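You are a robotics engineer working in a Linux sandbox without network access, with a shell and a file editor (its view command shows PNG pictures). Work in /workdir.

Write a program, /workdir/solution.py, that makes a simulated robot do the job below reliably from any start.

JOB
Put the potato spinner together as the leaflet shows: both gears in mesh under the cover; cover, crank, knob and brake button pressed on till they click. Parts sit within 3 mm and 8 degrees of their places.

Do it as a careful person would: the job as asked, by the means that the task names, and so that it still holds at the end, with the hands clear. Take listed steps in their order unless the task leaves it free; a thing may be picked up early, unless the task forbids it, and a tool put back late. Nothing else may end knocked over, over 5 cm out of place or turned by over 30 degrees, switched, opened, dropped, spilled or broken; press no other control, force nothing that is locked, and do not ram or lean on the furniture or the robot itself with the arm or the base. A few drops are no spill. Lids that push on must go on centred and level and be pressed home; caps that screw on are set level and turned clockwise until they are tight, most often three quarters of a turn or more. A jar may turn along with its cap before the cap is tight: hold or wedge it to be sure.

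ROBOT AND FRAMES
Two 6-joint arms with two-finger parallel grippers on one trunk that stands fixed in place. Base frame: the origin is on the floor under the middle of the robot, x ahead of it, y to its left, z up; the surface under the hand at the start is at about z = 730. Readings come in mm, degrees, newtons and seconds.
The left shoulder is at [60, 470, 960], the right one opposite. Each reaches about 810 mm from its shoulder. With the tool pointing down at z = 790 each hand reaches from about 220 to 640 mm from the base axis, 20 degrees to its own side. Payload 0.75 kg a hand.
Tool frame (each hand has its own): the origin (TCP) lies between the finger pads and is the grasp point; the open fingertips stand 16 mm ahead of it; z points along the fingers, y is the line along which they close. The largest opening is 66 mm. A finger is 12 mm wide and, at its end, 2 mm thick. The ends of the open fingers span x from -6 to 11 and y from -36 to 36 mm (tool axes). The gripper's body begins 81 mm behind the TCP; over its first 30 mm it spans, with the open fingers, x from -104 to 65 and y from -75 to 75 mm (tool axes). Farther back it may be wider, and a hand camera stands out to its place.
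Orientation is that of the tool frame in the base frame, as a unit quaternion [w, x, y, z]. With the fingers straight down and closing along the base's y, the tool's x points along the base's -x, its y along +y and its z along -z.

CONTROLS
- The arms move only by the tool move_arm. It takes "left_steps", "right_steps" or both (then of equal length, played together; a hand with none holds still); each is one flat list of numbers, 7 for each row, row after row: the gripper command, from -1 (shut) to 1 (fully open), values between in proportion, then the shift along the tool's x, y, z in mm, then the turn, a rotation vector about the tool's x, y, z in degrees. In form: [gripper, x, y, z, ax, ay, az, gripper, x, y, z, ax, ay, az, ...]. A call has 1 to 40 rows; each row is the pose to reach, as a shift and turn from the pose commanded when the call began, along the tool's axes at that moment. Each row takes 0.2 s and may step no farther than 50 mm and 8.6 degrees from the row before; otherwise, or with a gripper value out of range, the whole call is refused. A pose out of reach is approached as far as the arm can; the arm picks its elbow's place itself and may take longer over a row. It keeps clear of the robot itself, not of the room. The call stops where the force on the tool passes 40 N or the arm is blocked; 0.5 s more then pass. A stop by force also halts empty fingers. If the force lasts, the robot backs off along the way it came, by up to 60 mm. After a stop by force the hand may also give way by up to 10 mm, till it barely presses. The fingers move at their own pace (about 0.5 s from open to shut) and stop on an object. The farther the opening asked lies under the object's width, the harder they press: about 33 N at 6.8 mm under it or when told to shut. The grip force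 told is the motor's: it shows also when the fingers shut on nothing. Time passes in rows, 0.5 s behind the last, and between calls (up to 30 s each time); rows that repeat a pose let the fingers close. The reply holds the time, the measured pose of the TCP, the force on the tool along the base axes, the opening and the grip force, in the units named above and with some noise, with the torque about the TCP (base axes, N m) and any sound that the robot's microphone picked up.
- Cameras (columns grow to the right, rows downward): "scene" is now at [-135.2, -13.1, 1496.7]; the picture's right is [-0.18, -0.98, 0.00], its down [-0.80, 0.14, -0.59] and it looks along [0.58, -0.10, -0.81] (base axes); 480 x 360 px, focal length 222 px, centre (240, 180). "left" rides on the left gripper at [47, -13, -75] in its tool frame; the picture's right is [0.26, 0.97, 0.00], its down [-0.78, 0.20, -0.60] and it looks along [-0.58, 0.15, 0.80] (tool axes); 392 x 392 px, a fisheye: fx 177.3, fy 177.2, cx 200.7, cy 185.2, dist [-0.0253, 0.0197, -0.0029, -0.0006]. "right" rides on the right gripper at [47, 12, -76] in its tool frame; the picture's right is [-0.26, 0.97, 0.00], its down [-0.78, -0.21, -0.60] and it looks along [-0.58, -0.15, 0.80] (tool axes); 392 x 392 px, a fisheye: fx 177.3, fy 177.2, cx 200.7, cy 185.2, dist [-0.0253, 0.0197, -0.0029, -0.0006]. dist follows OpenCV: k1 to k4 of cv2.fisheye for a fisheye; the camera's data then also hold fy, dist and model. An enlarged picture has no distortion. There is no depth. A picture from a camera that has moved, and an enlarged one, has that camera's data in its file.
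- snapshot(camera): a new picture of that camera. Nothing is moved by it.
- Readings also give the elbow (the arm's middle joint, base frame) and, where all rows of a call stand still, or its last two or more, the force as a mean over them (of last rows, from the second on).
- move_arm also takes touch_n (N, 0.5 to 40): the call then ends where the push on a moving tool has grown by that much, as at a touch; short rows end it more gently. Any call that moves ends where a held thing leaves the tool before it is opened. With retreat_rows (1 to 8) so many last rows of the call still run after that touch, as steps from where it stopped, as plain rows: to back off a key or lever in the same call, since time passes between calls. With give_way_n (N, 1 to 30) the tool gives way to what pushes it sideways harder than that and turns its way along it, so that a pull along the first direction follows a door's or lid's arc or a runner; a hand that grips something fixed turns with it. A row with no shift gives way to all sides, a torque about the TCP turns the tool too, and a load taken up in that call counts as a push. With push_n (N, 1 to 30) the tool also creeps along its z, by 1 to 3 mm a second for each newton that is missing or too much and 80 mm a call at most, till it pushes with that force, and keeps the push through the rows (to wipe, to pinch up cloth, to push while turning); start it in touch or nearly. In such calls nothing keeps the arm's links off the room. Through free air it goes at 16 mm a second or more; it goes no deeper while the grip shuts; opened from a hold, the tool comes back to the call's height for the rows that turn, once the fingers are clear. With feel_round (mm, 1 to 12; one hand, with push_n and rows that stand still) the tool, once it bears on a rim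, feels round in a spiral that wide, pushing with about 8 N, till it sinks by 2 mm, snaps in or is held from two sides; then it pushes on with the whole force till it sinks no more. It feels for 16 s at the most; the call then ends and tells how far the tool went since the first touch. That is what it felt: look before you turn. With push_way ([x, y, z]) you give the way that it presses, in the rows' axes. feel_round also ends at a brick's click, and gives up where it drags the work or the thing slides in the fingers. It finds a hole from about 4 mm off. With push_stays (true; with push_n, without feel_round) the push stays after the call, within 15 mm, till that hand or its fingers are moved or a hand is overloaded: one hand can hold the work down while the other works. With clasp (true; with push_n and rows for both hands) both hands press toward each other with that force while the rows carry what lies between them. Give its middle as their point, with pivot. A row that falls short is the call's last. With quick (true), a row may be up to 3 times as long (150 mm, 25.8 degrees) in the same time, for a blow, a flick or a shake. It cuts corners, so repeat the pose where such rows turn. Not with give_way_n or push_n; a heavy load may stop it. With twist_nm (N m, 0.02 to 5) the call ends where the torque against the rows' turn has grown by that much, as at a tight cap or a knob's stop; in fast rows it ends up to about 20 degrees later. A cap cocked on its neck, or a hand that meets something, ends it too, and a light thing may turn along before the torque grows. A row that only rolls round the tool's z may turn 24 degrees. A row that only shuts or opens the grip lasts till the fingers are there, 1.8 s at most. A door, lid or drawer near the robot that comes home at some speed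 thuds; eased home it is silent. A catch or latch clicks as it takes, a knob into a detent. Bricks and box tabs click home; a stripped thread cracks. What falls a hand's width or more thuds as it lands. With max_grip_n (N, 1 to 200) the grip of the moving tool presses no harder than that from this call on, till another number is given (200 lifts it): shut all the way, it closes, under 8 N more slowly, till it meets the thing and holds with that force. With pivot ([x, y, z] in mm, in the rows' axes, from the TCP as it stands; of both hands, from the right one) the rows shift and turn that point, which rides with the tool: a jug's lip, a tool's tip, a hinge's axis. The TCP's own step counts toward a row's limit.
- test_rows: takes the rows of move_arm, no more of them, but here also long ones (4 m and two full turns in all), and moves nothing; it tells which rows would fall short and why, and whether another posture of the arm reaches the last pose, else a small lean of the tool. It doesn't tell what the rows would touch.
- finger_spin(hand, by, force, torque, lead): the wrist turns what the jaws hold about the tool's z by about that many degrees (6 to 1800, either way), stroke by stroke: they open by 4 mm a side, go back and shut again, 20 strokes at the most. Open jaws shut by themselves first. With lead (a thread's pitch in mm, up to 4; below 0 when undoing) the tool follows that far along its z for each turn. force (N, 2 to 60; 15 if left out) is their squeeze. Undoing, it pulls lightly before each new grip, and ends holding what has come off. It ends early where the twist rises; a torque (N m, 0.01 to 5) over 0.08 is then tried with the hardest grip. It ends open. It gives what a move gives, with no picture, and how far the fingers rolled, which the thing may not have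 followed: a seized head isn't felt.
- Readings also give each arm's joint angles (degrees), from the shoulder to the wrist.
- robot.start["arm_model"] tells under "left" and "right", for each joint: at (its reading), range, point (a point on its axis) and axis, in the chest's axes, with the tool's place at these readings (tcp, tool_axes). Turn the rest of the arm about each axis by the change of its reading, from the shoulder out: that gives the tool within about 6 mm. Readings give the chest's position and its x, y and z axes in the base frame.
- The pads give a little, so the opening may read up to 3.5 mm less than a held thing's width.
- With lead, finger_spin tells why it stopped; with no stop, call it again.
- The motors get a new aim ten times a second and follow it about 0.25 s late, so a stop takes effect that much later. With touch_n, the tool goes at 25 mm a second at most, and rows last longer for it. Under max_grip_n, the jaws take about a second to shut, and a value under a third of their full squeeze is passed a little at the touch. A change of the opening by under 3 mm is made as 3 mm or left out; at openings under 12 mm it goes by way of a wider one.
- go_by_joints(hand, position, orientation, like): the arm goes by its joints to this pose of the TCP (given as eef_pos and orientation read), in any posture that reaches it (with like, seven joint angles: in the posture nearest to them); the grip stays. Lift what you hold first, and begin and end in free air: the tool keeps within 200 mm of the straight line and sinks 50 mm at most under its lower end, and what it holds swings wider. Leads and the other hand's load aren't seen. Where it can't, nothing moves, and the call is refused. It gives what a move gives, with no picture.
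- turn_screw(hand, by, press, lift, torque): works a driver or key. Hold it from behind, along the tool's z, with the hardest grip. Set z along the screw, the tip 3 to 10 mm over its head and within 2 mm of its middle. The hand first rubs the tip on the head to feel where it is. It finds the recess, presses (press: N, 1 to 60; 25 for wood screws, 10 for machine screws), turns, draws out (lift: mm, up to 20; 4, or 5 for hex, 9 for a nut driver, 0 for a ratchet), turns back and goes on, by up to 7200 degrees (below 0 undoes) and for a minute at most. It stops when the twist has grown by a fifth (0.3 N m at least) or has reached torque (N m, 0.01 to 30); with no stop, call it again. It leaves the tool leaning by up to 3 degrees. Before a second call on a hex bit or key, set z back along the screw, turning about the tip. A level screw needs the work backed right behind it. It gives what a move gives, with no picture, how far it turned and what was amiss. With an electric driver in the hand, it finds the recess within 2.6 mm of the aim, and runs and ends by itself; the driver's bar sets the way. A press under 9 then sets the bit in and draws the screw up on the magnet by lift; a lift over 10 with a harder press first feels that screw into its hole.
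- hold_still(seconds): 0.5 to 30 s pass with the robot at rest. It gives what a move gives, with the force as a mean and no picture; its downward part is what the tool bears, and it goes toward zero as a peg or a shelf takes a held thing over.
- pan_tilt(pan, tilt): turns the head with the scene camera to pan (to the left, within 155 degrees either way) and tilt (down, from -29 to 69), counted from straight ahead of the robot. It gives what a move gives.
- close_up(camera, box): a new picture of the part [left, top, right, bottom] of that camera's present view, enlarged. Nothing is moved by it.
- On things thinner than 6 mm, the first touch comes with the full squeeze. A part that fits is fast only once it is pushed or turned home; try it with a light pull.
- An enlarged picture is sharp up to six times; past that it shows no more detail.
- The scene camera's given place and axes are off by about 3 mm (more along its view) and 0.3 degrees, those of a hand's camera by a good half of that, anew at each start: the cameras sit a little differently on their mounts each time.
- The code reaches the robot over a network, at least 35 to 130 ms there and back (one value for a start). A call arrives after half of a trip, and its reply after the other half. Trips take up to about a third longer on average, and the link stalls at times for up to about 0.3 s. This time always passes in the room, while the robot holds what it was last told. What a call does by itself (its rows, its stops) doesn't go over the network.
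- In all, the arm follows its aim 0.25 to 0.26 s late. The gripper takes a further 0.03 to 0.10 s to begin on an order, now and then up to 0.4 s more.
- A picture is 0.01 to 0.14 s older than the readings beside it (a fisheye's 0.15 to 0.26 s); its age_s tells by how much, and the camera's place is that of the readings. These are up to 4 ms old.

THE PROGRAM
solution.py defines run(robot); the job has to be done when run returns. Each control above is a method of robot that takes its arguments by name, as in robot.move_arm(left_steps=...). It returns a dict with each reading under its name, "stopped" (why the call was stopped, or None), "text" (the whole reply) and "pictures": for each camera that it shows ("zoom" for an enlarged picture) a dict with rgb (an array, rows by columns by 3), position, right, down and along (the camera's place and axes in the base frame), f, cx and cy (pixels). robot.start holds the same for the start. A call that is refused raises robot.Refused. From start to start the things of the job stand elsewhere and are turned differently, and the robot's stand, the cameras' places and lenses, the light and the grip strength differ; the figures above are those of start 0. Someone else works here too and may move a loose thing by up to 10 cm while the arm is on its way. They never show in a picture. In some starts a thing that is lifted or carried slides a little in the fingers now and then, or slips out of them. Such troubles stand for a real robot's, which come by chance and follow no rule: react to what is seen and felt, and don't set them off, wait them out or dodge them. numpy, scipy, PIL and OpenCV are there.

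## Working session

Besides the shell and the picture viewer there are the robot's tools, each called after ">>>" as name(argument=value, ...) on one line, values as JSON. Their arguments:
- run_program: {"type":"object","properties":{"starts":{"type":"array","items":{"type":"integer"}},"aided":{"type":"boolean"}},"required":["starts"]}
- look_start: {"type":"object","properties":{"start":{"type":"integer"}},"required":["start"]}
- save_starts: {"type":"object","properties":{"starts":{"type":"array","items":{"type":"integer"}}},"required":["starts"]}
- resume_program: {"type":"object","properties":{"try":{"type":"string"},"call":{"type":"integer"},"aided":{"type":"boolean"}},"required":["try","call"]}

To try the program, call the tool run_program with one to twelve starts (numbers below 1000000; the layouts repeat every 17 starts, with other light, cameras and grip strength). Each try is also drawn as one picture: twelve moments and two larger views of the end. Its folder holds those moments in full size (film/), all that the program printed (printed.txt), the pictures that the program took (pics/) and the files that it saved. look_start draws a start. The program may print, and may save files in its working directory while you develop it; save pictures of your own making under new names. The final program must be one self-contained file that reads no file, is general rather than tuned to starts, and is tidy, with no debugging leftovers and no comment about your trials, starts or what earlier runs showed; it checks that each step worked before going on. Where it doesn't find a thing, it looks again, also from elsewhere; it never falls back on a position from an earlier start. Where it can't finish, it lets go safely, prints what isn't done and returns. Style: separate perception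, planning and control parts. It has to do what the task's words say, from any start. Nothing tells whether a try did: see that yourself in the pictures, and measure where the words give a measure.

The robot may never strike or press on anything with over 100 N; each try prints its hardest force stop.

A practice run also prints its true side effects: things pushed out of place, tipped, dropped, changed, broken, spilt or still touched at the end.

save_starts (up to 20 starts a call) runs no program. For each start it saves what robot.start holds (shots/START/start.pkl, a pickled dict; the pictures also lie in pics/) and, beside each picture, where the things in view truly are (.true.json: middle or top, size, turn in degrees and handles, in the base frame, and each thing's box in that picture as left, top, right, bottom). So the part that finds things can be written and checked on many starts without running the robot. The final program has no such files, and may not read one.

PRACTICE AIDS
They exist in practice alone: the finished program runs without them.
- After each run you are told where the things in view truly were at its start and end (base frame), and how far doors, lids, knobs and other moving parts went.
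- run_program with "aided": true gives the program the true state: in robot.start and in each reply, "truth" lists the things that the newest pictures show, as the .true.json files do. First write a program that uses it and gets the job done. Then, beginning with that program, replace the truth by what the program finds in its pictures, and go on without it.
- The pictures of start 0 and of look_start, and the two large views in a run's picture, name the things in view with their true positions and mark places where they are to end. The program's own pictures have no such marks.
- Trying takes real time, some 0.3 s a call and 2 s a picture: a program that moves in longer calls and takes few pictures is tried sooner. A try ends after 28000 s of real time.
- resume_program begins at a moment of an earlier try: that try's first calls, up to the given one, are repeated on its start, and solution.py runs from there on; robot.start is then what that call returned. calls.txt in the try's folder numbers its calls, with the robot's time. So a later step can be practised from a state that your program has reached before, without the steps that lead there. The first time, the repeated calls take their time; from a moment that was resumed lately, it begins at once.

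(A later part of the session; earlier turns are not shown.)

```bash
cd /workdir && ls -la . src dev runs && wc -l src/*.py dev/*.py
```

```text
.:
total 40
drwxr-xr-x  8 agent agent 4096 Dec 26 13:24 .
drwxr-xr-x 22 root  root  4096 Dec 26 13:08 ..
drwxr-xr-x  3 agent agent 4096 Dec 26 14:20 dev
drwxr-xr-x  2 agent agent 4096 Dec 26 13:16 pics
drwxr-xr-x 15 agent agent 4096 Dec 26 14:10 runs
drwxr-xr-x 19 agent agent 4096 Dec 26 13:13 shots
-rw-r--r--  1 agent agent 1181 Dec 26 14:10 solution.py
drwxr-xr-x  3 agent agent 4096 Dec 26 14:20 src
drwxr-xr-x  3 agent agent 4096 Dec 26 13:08 start0

dev:
total 26224
drwxr-xr-x 3 agent agent     4096 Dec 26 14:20 .
drwxr-xr-x 8 agent agent     4096 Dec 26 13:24 ..
-rw-r--r-- 1 agent agent     2175 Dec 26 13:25 PP.pkl
drwxr-xr-x 2 agent agent     4096 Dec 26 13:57 __pycache__
-rw-r--r-- 1 agent agent 13872447 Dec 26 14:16 bv.pkl
-rw-r--r-- 1 agent agent  4558739 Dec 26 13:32 cal.pkl
-rw-r--r-- 1 agent agent     1215 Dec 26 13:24 dbg.py
-rw-r--r-- 1 agent agent      709 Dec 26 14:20 hooks.py
-rw-r--r-- 1 agent agent  8307618 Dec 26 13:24 init1.pkl
-rw-r--r-- 1 agent agent     4010 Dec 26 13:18 lib0.py
-rw-r--r-- 1 agent agent     1840 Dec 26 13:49 maps.py
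-rw-r--r-- 1 agent agent     2950 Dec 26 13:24 models0.py
-rw-r--r-- 1 agent agent     1359 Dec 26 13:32 models1.py
-rw-r--r-- 1 agent agent     1618 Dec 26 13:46 models2.py
-rw-r--r-- 1 agent agent     2363 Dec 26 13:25 pfit.py
-rw-r--r-- 1 agent agent      796 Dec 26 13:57 rec.py
-rw-r--r-- 1 agent agent      536 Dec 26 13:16 sheet.py
-rw-r--r-- 1 agent agent     1264 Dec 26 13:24 t1.py
-rw-r--r-- 1 agent agent      695 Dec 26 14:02 t10.py
-rw-r--r-- 1 agent agent      869 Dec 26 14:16 t11.py
-rw-r--r-- 1 agent agent     1263 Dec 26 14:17 t12.py
-rw-r--r-- 1 agent agent     1008 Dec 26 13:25 t2.py
-rw-r--r-- 1 agent agent     1800 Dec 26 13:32 t3.py
-rw-r--r-- 1 agent agent     1962 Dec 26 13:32 t4.py
-rw-r--r-- 1 agent agent      679 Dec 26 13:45 t5.py
-rw-r--r-- 1 agent agent      830 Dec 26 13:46 t6.py
-rw-r--r-- 1 agent agent     2201 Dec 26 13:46 t7.py
-rw-r--r-- 1 agent agent     1214 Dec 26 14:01 t8.py
-rw-r--r-- 1 agent agent      971 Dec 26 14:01 t9.py
-rw-r--r-- 1 agent agent      440 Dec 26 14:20 vs.py

runs:
total 60
drwxr-xr-x 15 agent agent 4096 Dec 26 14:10 .
drwxr-xr-x  8 agent agent 4096 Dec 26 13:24 ..
drwxr-xr-x  3 agent agent 4096 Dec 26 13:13 002_start1
drwxr-xr-x  4 agent agent 4096 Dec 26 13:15 003_start1
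drwxr-xr-x  4 agent agent 4096 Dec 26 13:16 004_start1
drwxr-xr-x  4 agent agent 4096 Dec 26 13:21 005_start0
drwxr-xr-x  4 agent agent 4096 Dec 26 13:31 006_start0
drwxr-xr-x  4 agent agent 4096 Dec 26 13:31 006_start13
drwxr-xr-x  4 agent agent 4096 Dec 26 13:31 006_start6
drwxr-xr-x  4 agent agent 4096 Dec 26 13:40 007_start0
drwxr-xr-x  4 agent agent 4096 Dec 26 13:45 008_start0
drwxr-xr-x  4 agent agent 4096 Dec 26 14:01 009_start0
drwxr-xr-x  4 agent agent 4096 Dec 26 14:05 010_start0
drwxr-xr-x  4 agent agent 4096 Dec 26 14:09 011_start0
drwxr-xr-x  4 agent agent 4096 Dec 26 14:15 012_start0

src:
total 72
drwxr-xr-x 3 agent agent  4096 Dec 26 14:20 .
drwxr-xr-x 8 agent agent  4096 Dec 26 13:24 ..
drwxr-xr-x 2 agent agent  4096 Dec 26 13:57 __pycache__
-rw-r--r-- 1 agent agent  2158 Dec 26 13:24 a_geometry.py
-rw-r--r-- 1 agent agent  6009 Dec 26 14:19 b_shapes.py
-rw-r--r-- 1 agent agent 10291 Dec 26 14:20 c_fit.py
-rw-r--r-- 1 agent agent  6551 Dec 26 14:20 d_parts.py
-rw-r--r-- 1 agent agent  3498 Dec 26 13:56 e_linkage.py
-rw-r--r-- 1 agent agent  5058 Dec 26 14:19 f_space.py
-rw-r--r-- 1 agent agent  6120 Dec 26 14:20 g_sight.py
-rw-r--r-- 1 agent agent  5084 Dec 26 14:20 h_arm.py
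   81 src/a_geometry.py
  114 src/b_shapes.py
  202 src/c_fit.py
  104 src/d_parts.py
   63 src/e_linkage.py
   94 src/f_space.py
  126 src/g_sight.py
  102 src/h_arm.py
   23 dev/dbg.py
   14 dev/hooks.py
   79 dev/lib0.py
   27 dev/maps.py
   40 dev/models0.py
   24 dev/models1.py
   23 dev/models2.py
   44 dev/pfit.py
   21 dev/rec.py
   12 dev/sheet.py
   30 dev/t1.py
   12 dev/t10.py
   17 dev/t11.py
   18 dev/t12.py
   17 dev/t2.py
   32 dev/t3.py
   35 dev/t4.py
   14 dev/t5.py
   13 dev/t6.py
   32 dev/t7.py
   18 dev/t8.py
   16 dev/t9.py
    8 dev/vs.py
 1455 total
```

```bash
cd /workdir && cat src/a_geometry.py src/b_shapes.py src/c_fit.py
```

```text
import cv2
import numpy as np
from scipy.spatial.transform import Rotation

# ============================================================================
# Geometry. Poses are 4 x 4 matrices; lengths are in mm and angles in degrees.
# ============================================================================

UP = np.array([0.0, 0.0, 1.0])


def rotation(vector):
    return cv2.Rodrigues(np.radians(np.asarray(vector, float)))[0]


def rotation_vector(matrix):
    return np.degrees(Rotation.from_matrix(matrix[:3, :3]).as_rotvec())


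def pose(position=(0, 0, 0), axes=None):
    result = np.eye(4)
    result[:3, 3] = position
    if axes is not None:
        result[:3, :3] = axes
    return result


def turn(x=0.0, y=0.0, z=0.0):
    return pose(axes=rotation([x, y, z]))


def shift(x=0.0, y=0.0, z=0.0):
    return pose([x, y, z])


def inverse(frame):
    return pose(-frame[:3, :3].T @ frame[:3, 3], frame[:3, :3].T)


def apply(frame, points):
    return np.asarray(points, float) @ frame[:3, :3].T + frame[:3, 3]


def unit(vectors):
    vectors = np.asarray(vectors, float)
    return vectors / (np.linalg.norm(vectors, axis=-1, keepdims=True) + 1e-12)


def length(vector):
    return float(np.linalg.norm(vector))


def wrap(angle, period=360.0):
    return (angle + period / 2) % period - period / 2


def heading(vector):
    return float(np.degrees(np.arctan2(vector[1], vector[0])))


def angle_between(a, b):
    return float(np.degrees(np.arccos(np.clip(unit(a) @ unit(b), -1, 1))))


def nudged(frame, step):
    """The frame shifted and turned about its own origin, along its parent's axes."""
    return pose(frame[:3, 3] + step[:3], rotation(step[3:]) @ frame[:3, :3])


def difference(goal, frame):
    """The step by which `nudged` takes the frame to the goal."""
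    return np.r_[goal[:3, 3] - frame[:3, 3], rotation_vector(goal[:3, :3] @ frame[:3, :3].T)]


def tipped(source, goal):
    """The least rotation that takes one direction to another."""
    return rotation(unit(np.cross(source, goal)) * angle_between(source, goal))


def levelled(frame):
    return pose(frame[:3, 3], tipped(frame[:3, 2], UP) @ frame[:3, :3])
from a_geometry import *
# ============================================================================
# Perception: shapes
# ============================================================================


class Shape:
    """A solid made of lofts (stacks of rings), which knows its visible contours."""

    def __init__(self, *lofts):
        self.lofts = lofts
        columns = zip(*(self._facets(np.asarray(rings, float)) for rings in lofts))
        self.start, self.end, self.face_a, self.face_b, self.triangles = map(np.concatenate, columns)
        self.crease = np.sum(self.face_a * self.face_b, axis=1) < np.cos(np.radians(22))
        self.points = np.concatenate([np.reshape(rings, (-1, 3)) for rings in lofts])
        self.middle = (self.points.min(axis=0) + self.points.max(axis=0)) / 2
        self.radius = np.linalg.norm(self.points - self.middle, axis=1).max()

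    @staticmethod
    def _facets(rings):
        ahead = np.roll(rings, -1, axis=1)
        normals = unit(np.cross(ahead[1:] - rings[:-1], rings[1:] - ahead[:-1]))
        none = np.zeros_like(normals[:1])
        start, end, face_a, face_b = (np.concatenate(pair).reshape(-1, 3) for pair in (
            (rings, rings[:-1]), (ahead, rings[1:]),
            (none, normals, normals), (normals, none, np.roll(normals, 1, axis=1))))
        real = np.linalg.norm(end - start, axis=1) > 1e-6
        triangles = np.concatenate([np.stack([rings[:-1], ahead[:-1], ahead[1:]], axis=2),
                                    np.stack([rings[:-1], ahead[1:], rings[1:]], axis=2)]).reshape(-1, 3, 3)
        area = np.linalg.norm(np.cross(triangles[:, 1] - triangles[:, 0], triangles[:, 2] - triangles[:, 0]), axis=1)
        return start[real], end[real], face_a[real], face_b[real], triangles[area > 1e-6]

    def contour(self, eye, spacing):
        """Points about `spacing` radians apart, as seen from the eye, on creases and outlines; and their tangents."""
        front_a = np.sum(self.face_a * (eye - self.start), axis=1) > 0
        front_b = np.sum(self.face_b * (eye - self.start), axis=1) > 0
        edges = np.flatnonzero((front_a != front_b) | (self.crease & (front_a | front_b)))
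        start, end = self.start[edges], self.end[edges]
        spans = np.linalg.norm(unit(end - eye) - unit(start - eye), axis=1)
        ends = np.cumsum(spans)
        marks = np.arange(spacing / 2, ends[-1], spacing)
        index = np.searchsorted(ends, marks)
        share = 1 - (ends[index] - marks) / spans[index]
        self.last = edges[index], share
        return start[index] + (end - start)[index] * share[:, None], unit(end - start)[index]

    def hides(self, eye, points, slack=0.4):
        """Which points lie behind the solid as seen from the eye, all in the solid's own frame."""
        rays, hidden = unit(points - eye), np.zeros(len(points), bool)
        if not np.any(np.linalg.norm(np.cross(rays, self.middle - eye), axis=1) < self.radius):
            return hidden
        corners = self.triangles - eye
        normals = np.cross(corners[:, 1] - corners[:, 0], corners[:, 2] - corners[:, 0])
        depth = np.sum(normals * corners[:, 0], axis=1)
        corners, normals, depth = corners[depth < 0], normals[depth < 0], depth[depth < 0]
        inside = np.ones((len(points), len(corners)), bool)
        for k in range(3):
            inside &= rays @ unit(np.cross(corners[:, k], corners[:, k - 2])).T < 1e-9
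        ray, facet = np.nonzero(inside)
        reach = depth[facet] / np.minimum(np.sum(rays[ray] * normals[facet], axis=1), -1e-12)
        hidden[ray[reach < np.linalg.norm(points - eye, axis=1)[ray] - slack]] = True
        return hidden

    def skin(self, spacing):
        """Points about so far apart all over the surface."""
        a, b, c = np.moveaxis(self.triangles, 1, 0)
        areas = np.cumsum(np.linalg.norm(np.cross(b - a, c - a), axis=1) / 2)
        index = np.searchsorted(areas, np.arange(0, areas[-1], spacing ** 2 / 4))
        u, v = np.random.default_rng(0).random((2, len(index), 1))
        u, v = np.where(u + v > 1, 1 - u, u), np.where(u + v > 1, 1 - v, v)
        points = np.r_[self.points, a[index] + u * (b - a)[index] + v * (c - a)[index]]
        return points[np.unique(np.round(points / spacing), axis=0, return_index=True)[1]]


def circle(radius, sides=32):
    angles = np.arange(sides) * 2 * np.pi / sides
    return radius * np.c_[np.cos(angles), np.sin(angles)]


def square(half_width, sides=32):
    ring = circle(1.0, sides)
    return half_width * ring / np.abs(ring).max(axis=1, keepdims=True)


def oblong(half_x, half_y):
    return np.array([[1, 1], [-1, 1], [-1, -1], [1, -1]]) * [half_x, half_y]


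def loft(*levels, at=(0, 0)):
    """Rings from (outline, height) pairs, which run from the bottom outward, up and inward."""
    return np.array([np.c_[outline + at, np.full(len(outline), z)] for outline, z in levels])


def lathe(*profile, at=(0, 0), sides=32):
    return loft(*[(circle(radius, sides), z) for radius, z in profile], at=at)


def prism(outline, bottom, top, at=(0, 0)):
    return loft((outline * 0, bottom), (outline, bottom), (outline, top), (outline * 0, top), at=at)


def gear_outline(teeth, flank, phase=0.0):
    """`flank` lists the radius and the half width of a tooth from its root to its tip."""
    radius, half_width = np.array(flank, float).T
    half = np.arcsin(half_width / radius)
    angles = (np.r_[-half, half[::-1]] + np.arange(teeth)[:, None] * 2 * np.pi / teeth).ravel() + np.radians(phase)
    return np.tile(np.r_[radius, radius[::-1]], teeth)[:, None] * np.c_[np.cos(angles), np.sin(angles)]


def pear_outline(large, small, span, sides=20):
    """Round a large circle at the origin and a small one `span` along -x."""
    tangent = np.pi / 2 + np.arcsin((large - small) / span)
    a, b = np.linspace(-tangent, tangent, sides), np.linspace(tangent, 2 * np.pi - tangent, sides * 3 // 5)
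    return np.r_[large * np.c_[np.cos(a), np.sin(a)], small * np.c_[np.cos(b), np.sin(b)] - [span, 0]]
from b_shapes import *
import copy
# ============================================================================
# Perception: pictures, and fitting shapes to their edges
# ============================================================================


def tones_of(rgb):
    return cv2.GaussianBlur(np.sqrt(rgb.astype(np.float32) + 6) * 20, (0, 0), 0.7)


class View:
    """A picture with its camera's lens and pose."""

    def __init__(self, picture, frame=None):
        self.rgb = np.ascontiguousarray(picture["rgb"], np.uint8)
        self.focal = np.array([picture["f"], picture.get("fy", picture["f"])], float)
        self.centre = np.array([picture["cx"], picture["cy"]], float)
        self.distortion = picture.get("dist") if picture.get("model") == "fisheye" else None
        self.size = np.array(self.rgb.shape[1::-1])
        self.frame = camera_frame(picture) if frame is None else frame
        self.tones, self.maps, self.blockers = tones_of(self.rgb), None, []

    @property
    def eye(self):
        return self.frame[:3, 3]

    def scale_at(self, point):
        """Pixels for each mm."""
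        return self.focal[0] / length(point - self.eye)

    def shrunk(self, factor):
        small = copy.copy(self)
        small.size = np.round(self.size * factor).astype(int)
        small.focal, small.centre = self.focal * small.size / self.size, self.centre * small.size / self.size
        small.rgb = cv2.resize(self.rgb, tuple(small.size), interpolation=cv2.INTER_AREA)
        small.tones, small.maps = tones_of(small.rgb), None
        return small

    def _bend(self, angle):
        k = self.distortion
        return angle * (1 + angle ** 2 * (k[0] + angle ** 2 * (k[1] + angle ** 2 * (k[2] + angle ** 2 * k[3]))))

    def project(self, points):
        local = (np.asarray(points, float) - self.eye) @ self.frame[:3, :3]
        if self.distortion is None:
            flat = local[..., :2] / np.maximum(local[..., 2:], 1e-3)
        else:
            radius = np.linalg.norm(local[..., :2], axis=-1, keepdims=True) + 1e-9
            flat = local[..., :2] / radius * self._bend(np.minimum(np.arctan2(radius, local[..., 2:]), 1.5))
        return flat * self.focal + self.centre - PIXEL_CENTRE

    def rays(self, pixels):
        flat = (np.asarray(pixels, float) + PIXEL_CENTRE - self.centre) / self.focal
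        if self.distortion is None:
            depth = np.ones_like(flat[..., :1])
        else:
            radius = np.linalg.norm(flat, axis=-1, keepdims=True) + 1e-9
            angle = radius.copy()
            for _ in range(6):
                angle += radius - self._bend(np.minimum(angle, 1.5))
            flat, depth = flat / radius * np.sin(angle), np.cos(angle)
        return unit(np.concatenate([flat, depth], axis=-1)) @ self.frame[:3, :3].T

    def on_level(self, pixels, height):
        rays = self.rays(pixels)
        return self.eye + rays * (height - self.eye[2]) / np.minimum(rays[..., 2:], -1e-3)

    def shows(self, pixels, margin=3):
        inside = np.all((pixels > margin) & (pixels < self.size - 1 - margin), axis=-1)
        if self.distortion is not None:
            inside &= np.linalg.norm(pixels - self.centre, axis=-1) < self.focal[0] - margin
        return inside

    def sample(self, image, pixels):
        pixels = np.asarray(pixels, np.float32)
        return cv2.remap(image, pixels[..., 0], pixels[..., 1], cv2.INTER_LINEAR, borderMode=cv2.BORDER_REPLICATE)


PIXEL_CENTRE = 0.5


def camera_frame(picture):
    axes = np.column_stack([picture["right"], picture["down"], picture["along"]])
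    return pose(picture["position"], Rotation.from_matrix(axes).as_matrix())


class Contour:
    """The visible contour of a shape at a pose, as points with their normals in a view."""

    def __init__(self, view, shape, frame, others=(), spacing=3.0, most=700):
        eye = apply(inverse(frame), view.eye)
        points, tangents = shape.contour(eye, spacing / view.focal[0])
        keep = np.flatnonzero(view.shows(view.project(apply(frame, points))))
        keep = keep[::1 + len(keep) // (2 * most)]
        keep = keep[~shape.hides(eye, points[keep])]
        self.unhidden = len(keep)
        for other, place in [*others, *view.blockers]:
            into = inverse(place)
            keep = keep[~other.hides(apply(into, view.eye), apply(into @ frame, points[keep]))]
        self.keep = keep
        self.view, self.points = view, points[keep]
        self.pixels = view.project(apply(frame, self.points))
        self.along = unit(view.project(apply(frame, self.points + 0.05 * tangents[keep])) - self.pixels)
        self.normals = np.c_[self.along[:, 1], -self.along[:, 0]]

    def find_edges(self, reach, kept=4):
        """Looks along each normal for the strongest steps in colour."""
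        offsets = np.arange(-reach - 1, reach + 1.01, 0.5)
        line = self.pixels[:, None] + offsets[None, :, None] * self.normals[:, None]
        profile = sum(self.view.sample(self.view.tones, line + side * self.along[:, None]) for side in (-1.2, 0, 1.2)) / 3
        slope = np.linalg.norm(profile[:, 2:] - profile[:, :-2], axis=2)
        before, middle, after = slope[:, :-2], slope[:, 1:-1], slope[:, 2:]
        peaks = np.where((middle >= before) & (middle > after), middle, 0)
        best = np.argsort(-peaks, axis=1)[:, :kept]
        before, middle, after, peaks = (np.take_along_axis(a, best, 1) for a in (before, middle, after, peaks))
        self.offsets = offsets[2:-2][best] + 0.25 * (before - after) / np.minimum(before - 2 * middle + after, -1e-6)
        self.strength = peaks ** 3 / (peaks ** 3 + FAINT_EDGE ** 3) * np.sqrt(peaks / (peaks.max(1, keepdims=True) + 1e-6))

    def moved(self, frame):
        """How far the points lie along their normals when the shape is at another pose."""
        return np.sum((self.view.project(apply(frame, self.points)) - self.pixels) * self.normals, axis=1)

    def match(self, frame, sigma):
        """For each point, its distance from the edges near it and how surely they are its own."""
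        misses = self.offsets - self.moved(frame)[:, None]
        odds = self.strength * np.exp(-0.5 * (misses / sigma) ** 2)
        total = odds.sum(axis=1)
        return (odds * misses).sum(axis=1) / (total + 1e-9), total / (total + 0.15)

    def gradient(self, frame):
        base = self.moved(frame)
        return np.column_stack([(self.moved(nudged(frame, step)) - base) * 100 for step in np.eye(6) / 100])


FAINT_EDGE = 4.0


def leeway(across, along, tilt, spin, axis=UP):
    """The information matrix of a pose that is known to so many mm and degrees about an axis."""
    on_axis = np.outer(axis, axis)
    matrix = np.zeros((6, 6))
    matrix[:3, :3] = (np.eye(3) - on_axis) / across ** 2 + on_axis / along ** 2
    matrix[3:, 3:] = (np.eye(3) - on_axis) / tilt ** 2 + on_axis / spin ** 2
    return matrix


class Fit:
    """The pose of a shape that best explains the edges in some views, starting from a guess."""

    def __init__(self, views, shape, guess, prior, others=(), reach=8.0, expected=None):
        self.frame, self.score, self.count, self.information = guess, 0.0, 0, prior
        expected = guess if expected is None else expected
        stages = [reach / 2 ** k for k in range(4) if reach / 2 ** k > 3] + [3.0, 2.5]
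        for stage in stages:
            contours = [Contour(view, shape, self.frame, others) for view in views]
            contours = [contour for contour in contours if len(contour.points) >= 8]
            if not contours:
                self.score, self.count = 0.0, 0
                return
            for contour in contours:
                contour.find_edges(np.ceil(stage))
            gradient = np.concatenate([contour.gradient(self.frame) for contour in contours])
            for sigma in np.geomspace(stage / 2, stage / 4, 5):
                miss, trust = map(np.concatenate, zip(*(contour.match(self.frame, sigma) for contour in contours)))
                weight = trust / (sigma ** 2 * max(1.0, len(trust) / 40))
                self.information = prior + gradient.T @ (gradient * weight[:, None])
                step = np.linalg.solve(self.information,
                                       gradient.T @ (weight * miss) + prior @ difference(expected, self.frame))
                self.frame = nudged(self.frame, step)
        self.score, self.count, self.contours = float(trust.mean()), len(trust), contours
        self.rms = float(np.sqrt(np.sum(trust * miss ** 2) / (trust.sum() + 1e-9)))


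def edge_maps(view, directions=8):
    """For each direction of the normal, how surely each pixel lies on or next to such an edge."""
    if view.maps is None:
        dx, dy = (cv2.Sobel(view.tones, cv2.CV_32F, *order, scale=1 / 8) for order in ((1, 0), (0, 1)))
        view.maps = []
        for angle in np.arange(directions) * np.pi / directions:
            across = np.linalg.norm(dx * np.cos(angle) + dy * np.sin(angle), axis=2)
            along = np.linalg.norm(dy * np.cos(angle) - dx * np.sin(angle), axis=2)
            slope = np.maximum(across - 1.5 * along, 0)
            sure = slope ** 2 / (slope ** 2 + FAINT_EDGE ** 2)
            view.maps.append(cv2.GaussianBlur(sure, (0, 0), 1.2) - 0.7 * cv2.GaussianBlur(sure, (0, 0), 6))
        view.maps = np.array(view.maps, np.float32)
    return view.maps


def slide(view, shape, frame, radius, others=(), spacing=4.0):
    """Slides the shape's contour over the picture. Returns the best score and the pixel shift that gives it."""
    contour = Contour(view, shape, frame, others, spacing, most=200)
    if len(contour.points) < 8:
        return 0.0, np.zeros(2)
    maps, radius = edge_maps(view), int(radius)
    padded = np.pad(maps, ((0, 0), (radius, radius), (radius, radius)))
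    kinds = np.round(np.arctan2(contour.normals[:, 1], contour.normals[:, 0]) / np.pi * len(maps)).astype(int) % len(maps)
    total = np.zeros((2 * radius + 1, 2 * radius + 1), np.float32)
    for kind, (column, row) in zip(kinds, np.round(contour.pixels).astype(int)):
        total += padded[kind, row:row + 2 * radius + 1, column:column + 2 * radius + 1]
    row, column = np.unravel_index(total.argmax(), total.shape)
    return float(total.max() / len(kinds)), np.array([column - radius, row - radius], float)
```

```bash
cd /workdir && cat src/d_parts.py src/e_linkage.py src/f_space.py
```

```text
from b_shapes import *
# ============================================================================
# The kit: its parts, how they can be held and where each one belongs
# ============================================================================

TABLE = 730.0
WIDEST = 66.0
DOWN = turn(y=180)
FINGERTIP = np.array([1.5, 0.0, 16.0])
TILTS = np.arange(-40, 41, 10.0)


def finger_shape(gap, margin=0.0):
    """Both fingers in the tool's frame."""
    def ring(half_width, thickness, x, setback, z, side):
        return oblong(half_width + margin, thickness / 2 + margin) + [x, side * (gap / 2 + setback + thickness / 2)], z
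    tip = FINGERTIP[2] + margin
    return Shape(*[loft(ring(24, 22, 0, 4, -75, side), ring(28, 22, 0, 4, -48, side), ring(6, 1.5, FINGERTIP[0], 0, tip, side),
                        ring(-margin, -2 * margin, FINGERTIP[0], 0, tip, side)) for side in (1, -1)])


def hold(point, azimuth, tilt):
    """The tool's pose with the fingertips round a point, whose height is that of their lowest corner."""
    rise = 5 * abs(np.cos(np.radians(tilt))) + 6 * abs(np.sin(np.radians(tilt)))
    return shift(*point) @ shift(z=rise) @ turn(z=azimuth) @ turn(y=-tilt) @ DOWN @ shift(*(5 * UP - FINGERTIP))


class Part:
    """`period` is the turn after which it fits again (0: any turn). `rest` is its pose when it lies on the table."""

    def __init__(self, name, shape, period, grip, width, azimuths, tilts=TILTS, colour=None, rest=np.eye(4), hull=None):
        self.name, self.shape, self.period, self.width, self.colour, self.rest = name, shape, period, width, colour, rest
        self.hull = hull or shape
        self.skin = self.hull.skin(max(4.0, self.hull.radius / 10))
        self.twins = np.array([turn(z=angle) for angle in np.arange(0, 360, period or 15)])
        self.holds = np.array([hold(grip, azimuth, tilt) for azimuth in azimuths for tilt in tilts])

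    def twin(self, frame, like):
        """Of the poses in which the part fits as it does in `frame`, the one turned most like another."""
        relative = frame[:3, :3].T @ like[:3, :3]
        angle = np.degrees(np.arctan2(relative[1, 0] - relative[0, 1], relative[0, 0] + relative[1, 1]))
        return frame @ turn(z=angle - wrap(angle, self.period) if self.period else angle)


def square_post(half_width, bottom, top, chamfer):
    side = oblong(1, 1)
    return loft((side * half_width, bottom), (side * half_width, top - 2), (side * (half_width - chamfer), top), (side * 0, top))


def pin(radius, bottom, top, at):
    return lathe((radius, bottom), (radius, top - 1.2), (radius - 1.1, top), (0, top), at=at, sides=24)


GEAR_SPAN, CRANK_SPAN, SOCKET = 45.7, 46.0, (-11.9, -61.7)
BOWL_RIM = (92.0, 94.0)

SPINDLE = Shape(lathe((11.5, 2.3), (11.5, 77.6), (6.1, 77.6), (6.1, 89.5), (0, 89.5)), square_post(4.1, 89.5, 104, 1.25))
BASKET_WALL = lathe((68.4, 0), (70.4, 0), (80, 70), (76.5, 70), (68.4, 0), sides=48)
BASKET_FLOOR = [*(lathe((r + 2.5, 2.3), (r - 2.5, 2.3)) for r in 23.2 + 9.9 * np.arange(5)),
                *(apply(turn(z=angle), loft((oblong(66, 2.1), 2.3), (oblong(0, 0), 2.3))) for angle in range(0, 180, 30))]
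BOWL_FLOOR = [lathe((76.2, 1.5), (64.4, 1.5), sides=64), lathe((15.3, 3), (15.3, 9), (4, 9), (4, 16), (1.3, 19.2), (0, 19.2))]
COVER_OUTLINE = pear_outline(38.5, 23.7, 45.6)
LARGE_TEETH = gear_outline(24, [(27.1, 1.9), (30, 1.65), (32, 0.63)], 7.5)
SMALL_TEETH = gear_outline(12, [(12.05, 1.81), (15, 1.59), (17, 0.6)])

BOWL = Part("bowl", Shape(*BOWL_FLOOR, lathe(BOWL_RIM, (90, 94), sides=64)), 0, (0, 90.5, 72), 3, (0, 180),
            hull=Shape(*BOWL_FLOOR, lathe((80, 0), (82, 0), BOWL_RIM, (90, 94), (80, 0), sides=48)))
BASKET = Part("basket", Shape(BASKET_WALL, *SPINDLE.lofts, *BASKET_FLOOR), 90, (0, 0, 60), 23, range(0, 90, 15), colour="white",
              hull=Shape(BASKET_WALL, *SPINDLE.lofts, lathe((0, 0), (69, 0), (69, 2.3), (0, 2.3))))
LID = Part("lid", Shape(
    lathe((6.5, -2.1), (95, -2.1), (95, 0), (11.5, 0), (11.5, 3), (6.5, 3), (6.5, -2.1), sides=64),
    lathe((86, -13), (88, -13), (88, -2.1), sides=64),
    lathe((11.7, 0), (11.7, 3.4), (0, 3.4), at=(GEAR_SPAN, 0)), pin(3.9, 3.4, 22, (GEAR_SPAN, 0)),
    lathe((12.7, 0), (12.7, 9.55), (9.4, 9.55), (9.4, 0.1), (0, 0.1), at=SOCKET), prism(oblong(4.9, 24.4), 0, 25, at=(-55.6, 0))),
    360, (-55.6, 0, 4), 10, (90, 270), colour="white", rest=shift(z=13))
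SMALL_GEAR = Part("small gear", Shape(
    prism(SMALL_TEETH, 0, 9.7), loft((circle(9.93), 9.7), (circle(9.93), 16), (square(4.29), 16), (square(4.29), 9.7))),
    90, (0, 0, 2.5), 33, (15, 45, 75), colour="yellow")
LARGE_GEAR = Part("large gear", Shape(prism(LARGE_TEETH, 0, 9.8), lathe((9.9, 9.8), (9.9, 21), (0, 21)), square_post(6, 21, 34, 1.4)),
                  90, (0, 0, 12.5), 20, range(0, 90, 15), colour="orange")
COVER = Part("cover", Shape(loft((COVER_OUTLINE, 0), (COVER_OUTLINE, 24), (unit(COVER_OUTLINE) * 10.8, 24), (unit(COVER_OUTLINE) * 10.8, 22))),
             360, (-46, 0, 10), 54, (0, 180), colour="teal")
CRANK = Part("crank", Shape(
    lathe((0, 0), (13, 0), (13, 15), (0, 15)), prism(oblong(CRANK_SPAN / 2, 7.6), 0, 11.19, at=(CRANK_SPAN / 2, 0)),
    lathe((0, 0), (8.9, 0), (8.9, 11.2), (0, 11.2), at=(CRANK_SPAN, 0)), pin(3.8, 11.2, 28, (CRANK_SPAN, 0))),
    360, (0, 0, 3), 26, (0, 180), colour="black")
KNOB = Part("knob", Shape(lathe((4.5, 12), (4.5, 1.05), (5.6, 0), (10.96, 0), (10.96, 17.5), (13.5, 24), (13.5, 30), (9.86, 34), (0, 34))),
            0, (0, 0, 19.5), 27, (0,), tilts=np.arange(-100, 101, 10.0), colour="teal", rest=shift(z=12.7) @ turn(y=-84) @ shift(z=-17))
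BUTTON = Part("brake button", Shape(lathe((0, 0), (9, 0), (9, 11), (12, 11), (12, 22), (9, 24), (0, 24))),
              0, (0, 0, 11), 24, (0,), colour="red")
PARTS = [BOWL, BASKET, LID, SMALL_GEAR, LARGE_GEAR, COVER, CRANK, KNOB, BUTTON]


class Step:
    """A part goes onto its base at `seat`. It engages `entry` mm above that."""

    def __init__(self, part, base, seat, entry, clicks=False):
        self.part, self.base, self.seat, self.entry, self.clicks = part, base, seat, entry, clicks


LEAFLET = [Step(BASKET, BOWL, shift(z=9), 10), Step(LID, BASKET, shift(z=87.1), 19), Step(SMALL_GEAR, BASKET, shift(z=90), 14),
           Step(LARGE_GEAR, LID, shift(GEAR_SPAN, 0, 3.4), 18.6), Step(COVER, LID, shift(GEAR_SPAN, 0, 0), 15.5, clicks=True),
           Step(CRANK, LARGE_GEAR, shift(z=21), 13, clicks=True), Step(KNOB, CRANK, shift(CRANK_SPAN, 0, 11.2), 16.8, clicks=True),
           Step(BUTTON, LID, shift(*SOCKET, 0), 9.55, clicks=True)]
from a_geometry import *
# ============================================================================
# Planning: the arms' kinematics
# ============================================================================


def spun(axis, angles):
    """Rotation matrices about the x, y or z axis (0, 1, 2) for an array of angles."""
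    angles = np.radians(angles)
    first, second = (axis + 1) % 3, (axis + 2) % 3
    matrices = np.zeros(np.shape(angles) + (3, 3))
    matrices[..., axis, axis] = 1
    matrices[..., first, first] = matrices[..., second, second] = np.cos(angles)
    matrices[..., second, first], matrices[..., first, second] = np.sin(angles), -np.sin(angles)
    return matrices


class Linkage:
    """Waist, shoulder, elbow, forearm roll, wrist pitch and tool roll. All methods take arrays of poses too."""

    def __init__(self, start, side):
        model = start["arm_model"][side]
        used = [0, 1, 3, 4, 5, 6]
        shoulder, elbow, wrist = np.array(model["point"])[[1, 3, 5]]
        self.shoulder = shoulder + start["chest position"]
        self.upper, self.fore, self.hand = length(elbow - shoulder), length(wrist - elbow), length(model["tcp"] - wrist)
        self.crook = model["at"][3] - angle_between(elbow - shoulder, wrist - elbow)
        self.limits = np.array(model["range"])[used]
        self.senses = np.array([np.sign(model["axis"][0][2]), 1, 1, np.sign(model["axis"][4] @ (wrist - elbow)), 1,
                                np.sign(model["axis"][6] @ (model["tcp"] - wrist))])
        self.used = used

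    def bones(self, joints):
        """The elbow, the wrist and the tool's pose."""
        waist, shoulder, elbow, forearm, pitch, roll = np.moveaxis(np.asarray(joints, float), -1, 0)
        swung = spun(2, waist)
        fore = swung @ spun(1, shoulder + elbow)
        elbow = self.shoulder + self.upper * (swung @ spun(1, shoulder + self.crook))[..., 2]
        wrist = elbow + self.fore * fore[..., 2]
        tool = np.zeros(np.shape(waist) + (4, 4))
        tool[..., :3, :3] = fore @ spun(2, forearm) @ spun(1, pitch) @ spun(2, roll)
        tool[..., :3, 3], tool[..., 3, 3] = wrist + self.hand * tool[..., :3, 2], 1
        return elbow, wrist, tool

    def tool(self, joints):
        return self.bones(joints)[2]

    def joints(self, tool):
        """The joint angles for a pose of the tool. Where it is out of reach, the elbow comes out straight."""
        x, y, z = np.moveaxis(tool[..., :3, 3] - self.hand * tool[..., :3, 2] - self.shoulder, -1, 0)
        cosine = (x * x + y * y + z * z - self.upper ** 2 - self.fore ** 2) / (2 * self.upper * self.fore)
        bend = np.arccos(np.clip(cosine, -1, 1))
        lean = np.arctan2(np.hypot(x, y), z) - np.arctan2(self.fore * np.sin(bend), self.upper + self.fore * np.cos(bend))
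        waist, lean, bend = np.degrees([np.arctan2(y, x), lean, bend])
        rest = np.swapaxes(spun(2, waist) @ spun(1, lean + bend), -1, -2) @ tool[..., :3, :3]
        wrist = np.degrees([np.arctan2(rest[..., 1, 2], rest[..., 0, 2]), np.arccos(np.clip(rest[..., 2, 2], -1, 1)),
                            np.arctan2(rest[..., 2, 1], -rest[..., 2, 0])])
        return np.stack([waist, lean - self.crook, bend + self.crook, *wrist], axis=-1)

    def jacobian(self, joints):
        """The tool's shift and turn for each degree of each joint."""
        tool = self.tool(joints)
        return np.column_stack([difference(moved, tool) * 100 for moved in self.tool(joints + np.eye(6) / 100)])
from d_parts import *
from e_linkage import *
# ============================================================================
# Planning: free space, postures and paths
# ============================================================================

PLATFORM = (205.0, 790.0)
GRIPPER = Shape(prism(oblong(32, 75), -100, -72, at=(-3, 0)), prism(oblong(14, 30), -95, -70, at=(52, 0)),
                prism(oblong(38, 28), -140, -90, at=(-72, 0)), prism(oblong(36, 40), -215, -100)).skin(15.0)


class Relief:
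    """A map of how high the things on the table stand."""

    CELL, CORNER, SIZE = 2.0, np.array([0.0, -760.0]), (460, 760)

    def __init__(self, places, cleared):
        heights = np.full(self.SIZE, TABLE, np.float32)
        triangles = np.concatenate([np.zeros((0, 3, 3)), *(apply(frame, part.hull.triangles) for part, frame in places.items())])
        tops = triangles[:, :, 2].max(axis=1)
        for index in np.argsort(tops):
            cv2.fillConvexPoly(heights, self.cells(triangles[index])[:, ::-1], float(tops[index]))
        heights[:int(PLATFORM[0] / self.CELL)] = PLATFORM[1]
        self.bare, self.near, self.wide = heights, self.grown(heights, 5), self.grown(heights, 14)
        self.cleared = np.zeros(self.SIZE, np.uint8)
        cv2.fillConvexPoly(self.cleared, cv2.convexHull(self.cells(cleared))[:, 0, ::-1], 1)
        outside = cv2.distanceTransform(1 - self.cleared, cv2.DIST_L2, 3) * self.CELL
        behind = np.cumsum(self.cleared, axis=0) >= np.maximum(self.cleared.sum(axis=0), 1)
        unknown = TABLE + np.clip(outside * np.where(behind, 3, 1.5), 0, np.where(behind, 280, 70))
        self.doubtful = np.maximum(self.grown(heights, 26), unknown)

    def cells(self, points):
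        cells = np.round((np.asarray(points)[..., :2] - self.CORNER) / self.CELL).astype(np.int32)
        return np.clip(cells, 0, np.array(self.SIZE, np.int32) - 1)

    def grown(self, heights, margin):
        size = 2 * int(margin / self.CELL) + 1
        return cv2.dilate(heights, cv2.getStructuringElement(cv2.MORPH_ELLIPSE, (size, size)))

    def clearance(self, heights, tools, points):
        """For each pose of the tool, how far the lowest of the points that ride with it is above a map."""
        moved = points @ np.swapaxes(tools[..., :3, :3], -1, -2) + tools[..., None, :3, 3]
        cells = self.cells(moved)
        return (moved[..., 2] - heights[cells[..., 0], cells[..., 1]]).min(axis=-1)


def strain(linkage, tools):
    """How awkward poses are for an arm; infinite where it cannot take them."""
    waist, shoulder, elbow, forearm, pitch, roll = np.moveaxis(linkage.joints(tools), -1, 0)
    cost = 0.0
    for angle, least, easy, high, most in ((shoulder, -70, -40, 55, 66), (elbow, 36, 60, 150, 170), (pitch, 20, 40, 105, 120),
                                           (forearm, -150, -80, 80, 150), (roll, -166, -140, 140, 166), (waist, -120, -100, 100, 120)):
        excess = np.maximum(0, np.maximum((easy - angle) / (easy - least), (angle - high) / (most - high)))
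        cost = cost + np.where(excess > 1, np.inf, 2 * excess ** 2)
    return cost


def raised(tools, height):
    return shift(z=height) @ tools


def trouble(linkage, relief, tools, opening, lift):
    """How hard it is to come down by `lift` to each of these poses with the fingers so far open."""
    cost = np.maximum(strain(linkage, tools), strain(linkage, raised(tools, lift)))
    cost += (np.degrees(np.arccos(np.clip(-tools[..., 2, 2], -1, 1))) / 28) ** 2
    cost[np.abs(tools[..., 2, 1]) > 0.15] = np.inf
    open_to = np.isfinite(cost)
    tools, fingers = tools[open_to], finger_shape(opening).skin(7.0)
    upper = np.r_[GRIPPER, fingers[fingers[:, 2] < -25]]
    blocked = (relief.clearance(relief.near, tools, fingers) < -1) | (relief.clearance(relief.wide, tools, GRIPPER) < 8)
    doubt = np.clip(15 - relief.clearance(relief.doubtful, tools, upper), 0, 45) / 15
    cost[open_to] += np.where(blocked, np.inf, doubt)
    return cost


def within_reach(linkage, tool):
    """The pose, drawn in toward the shoulder as far as is needed to keep the elbow bent."""
    x, y, z = tool[:3, 3] - linkage.hand * tool[:3, 2] - linkage.shoulder
    share = min(1.0, np.sqrt(max(0.0, (0.97 * (linkage.upper + linkage.fore)) ** 2 - z * z)) / np.hypot(x, y))
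    return shift(x * (share - 1), y * (share - 1)) @ tool


def route(linkage, relief, start, goal, riders):
    """Joint angles that lead from one pose up, over the things and down to another."""
    def climb(tool, height):
        steps = np.linspace(0, max(0.0, height - tool[2, 3]), 5)[1:]
        return [linkage.joints(tool)] + [linkage.joints(within_reach(linkage, raised(tool, step))) for step in steps if step > 0]

    for height in min(start[2, 3], goal[2, 3]) + np.arange(0, 330, 20):
        up, down = climb(start, height), climb(goal, height)[::-1]
        tools = linkage.tool(np.linspace(up[-1], down[0], 24))
        if relief.clearance(relief.doubtful, tools, riders).min() > 22 or height > 1030:
            break
    return up[1:] + down
```

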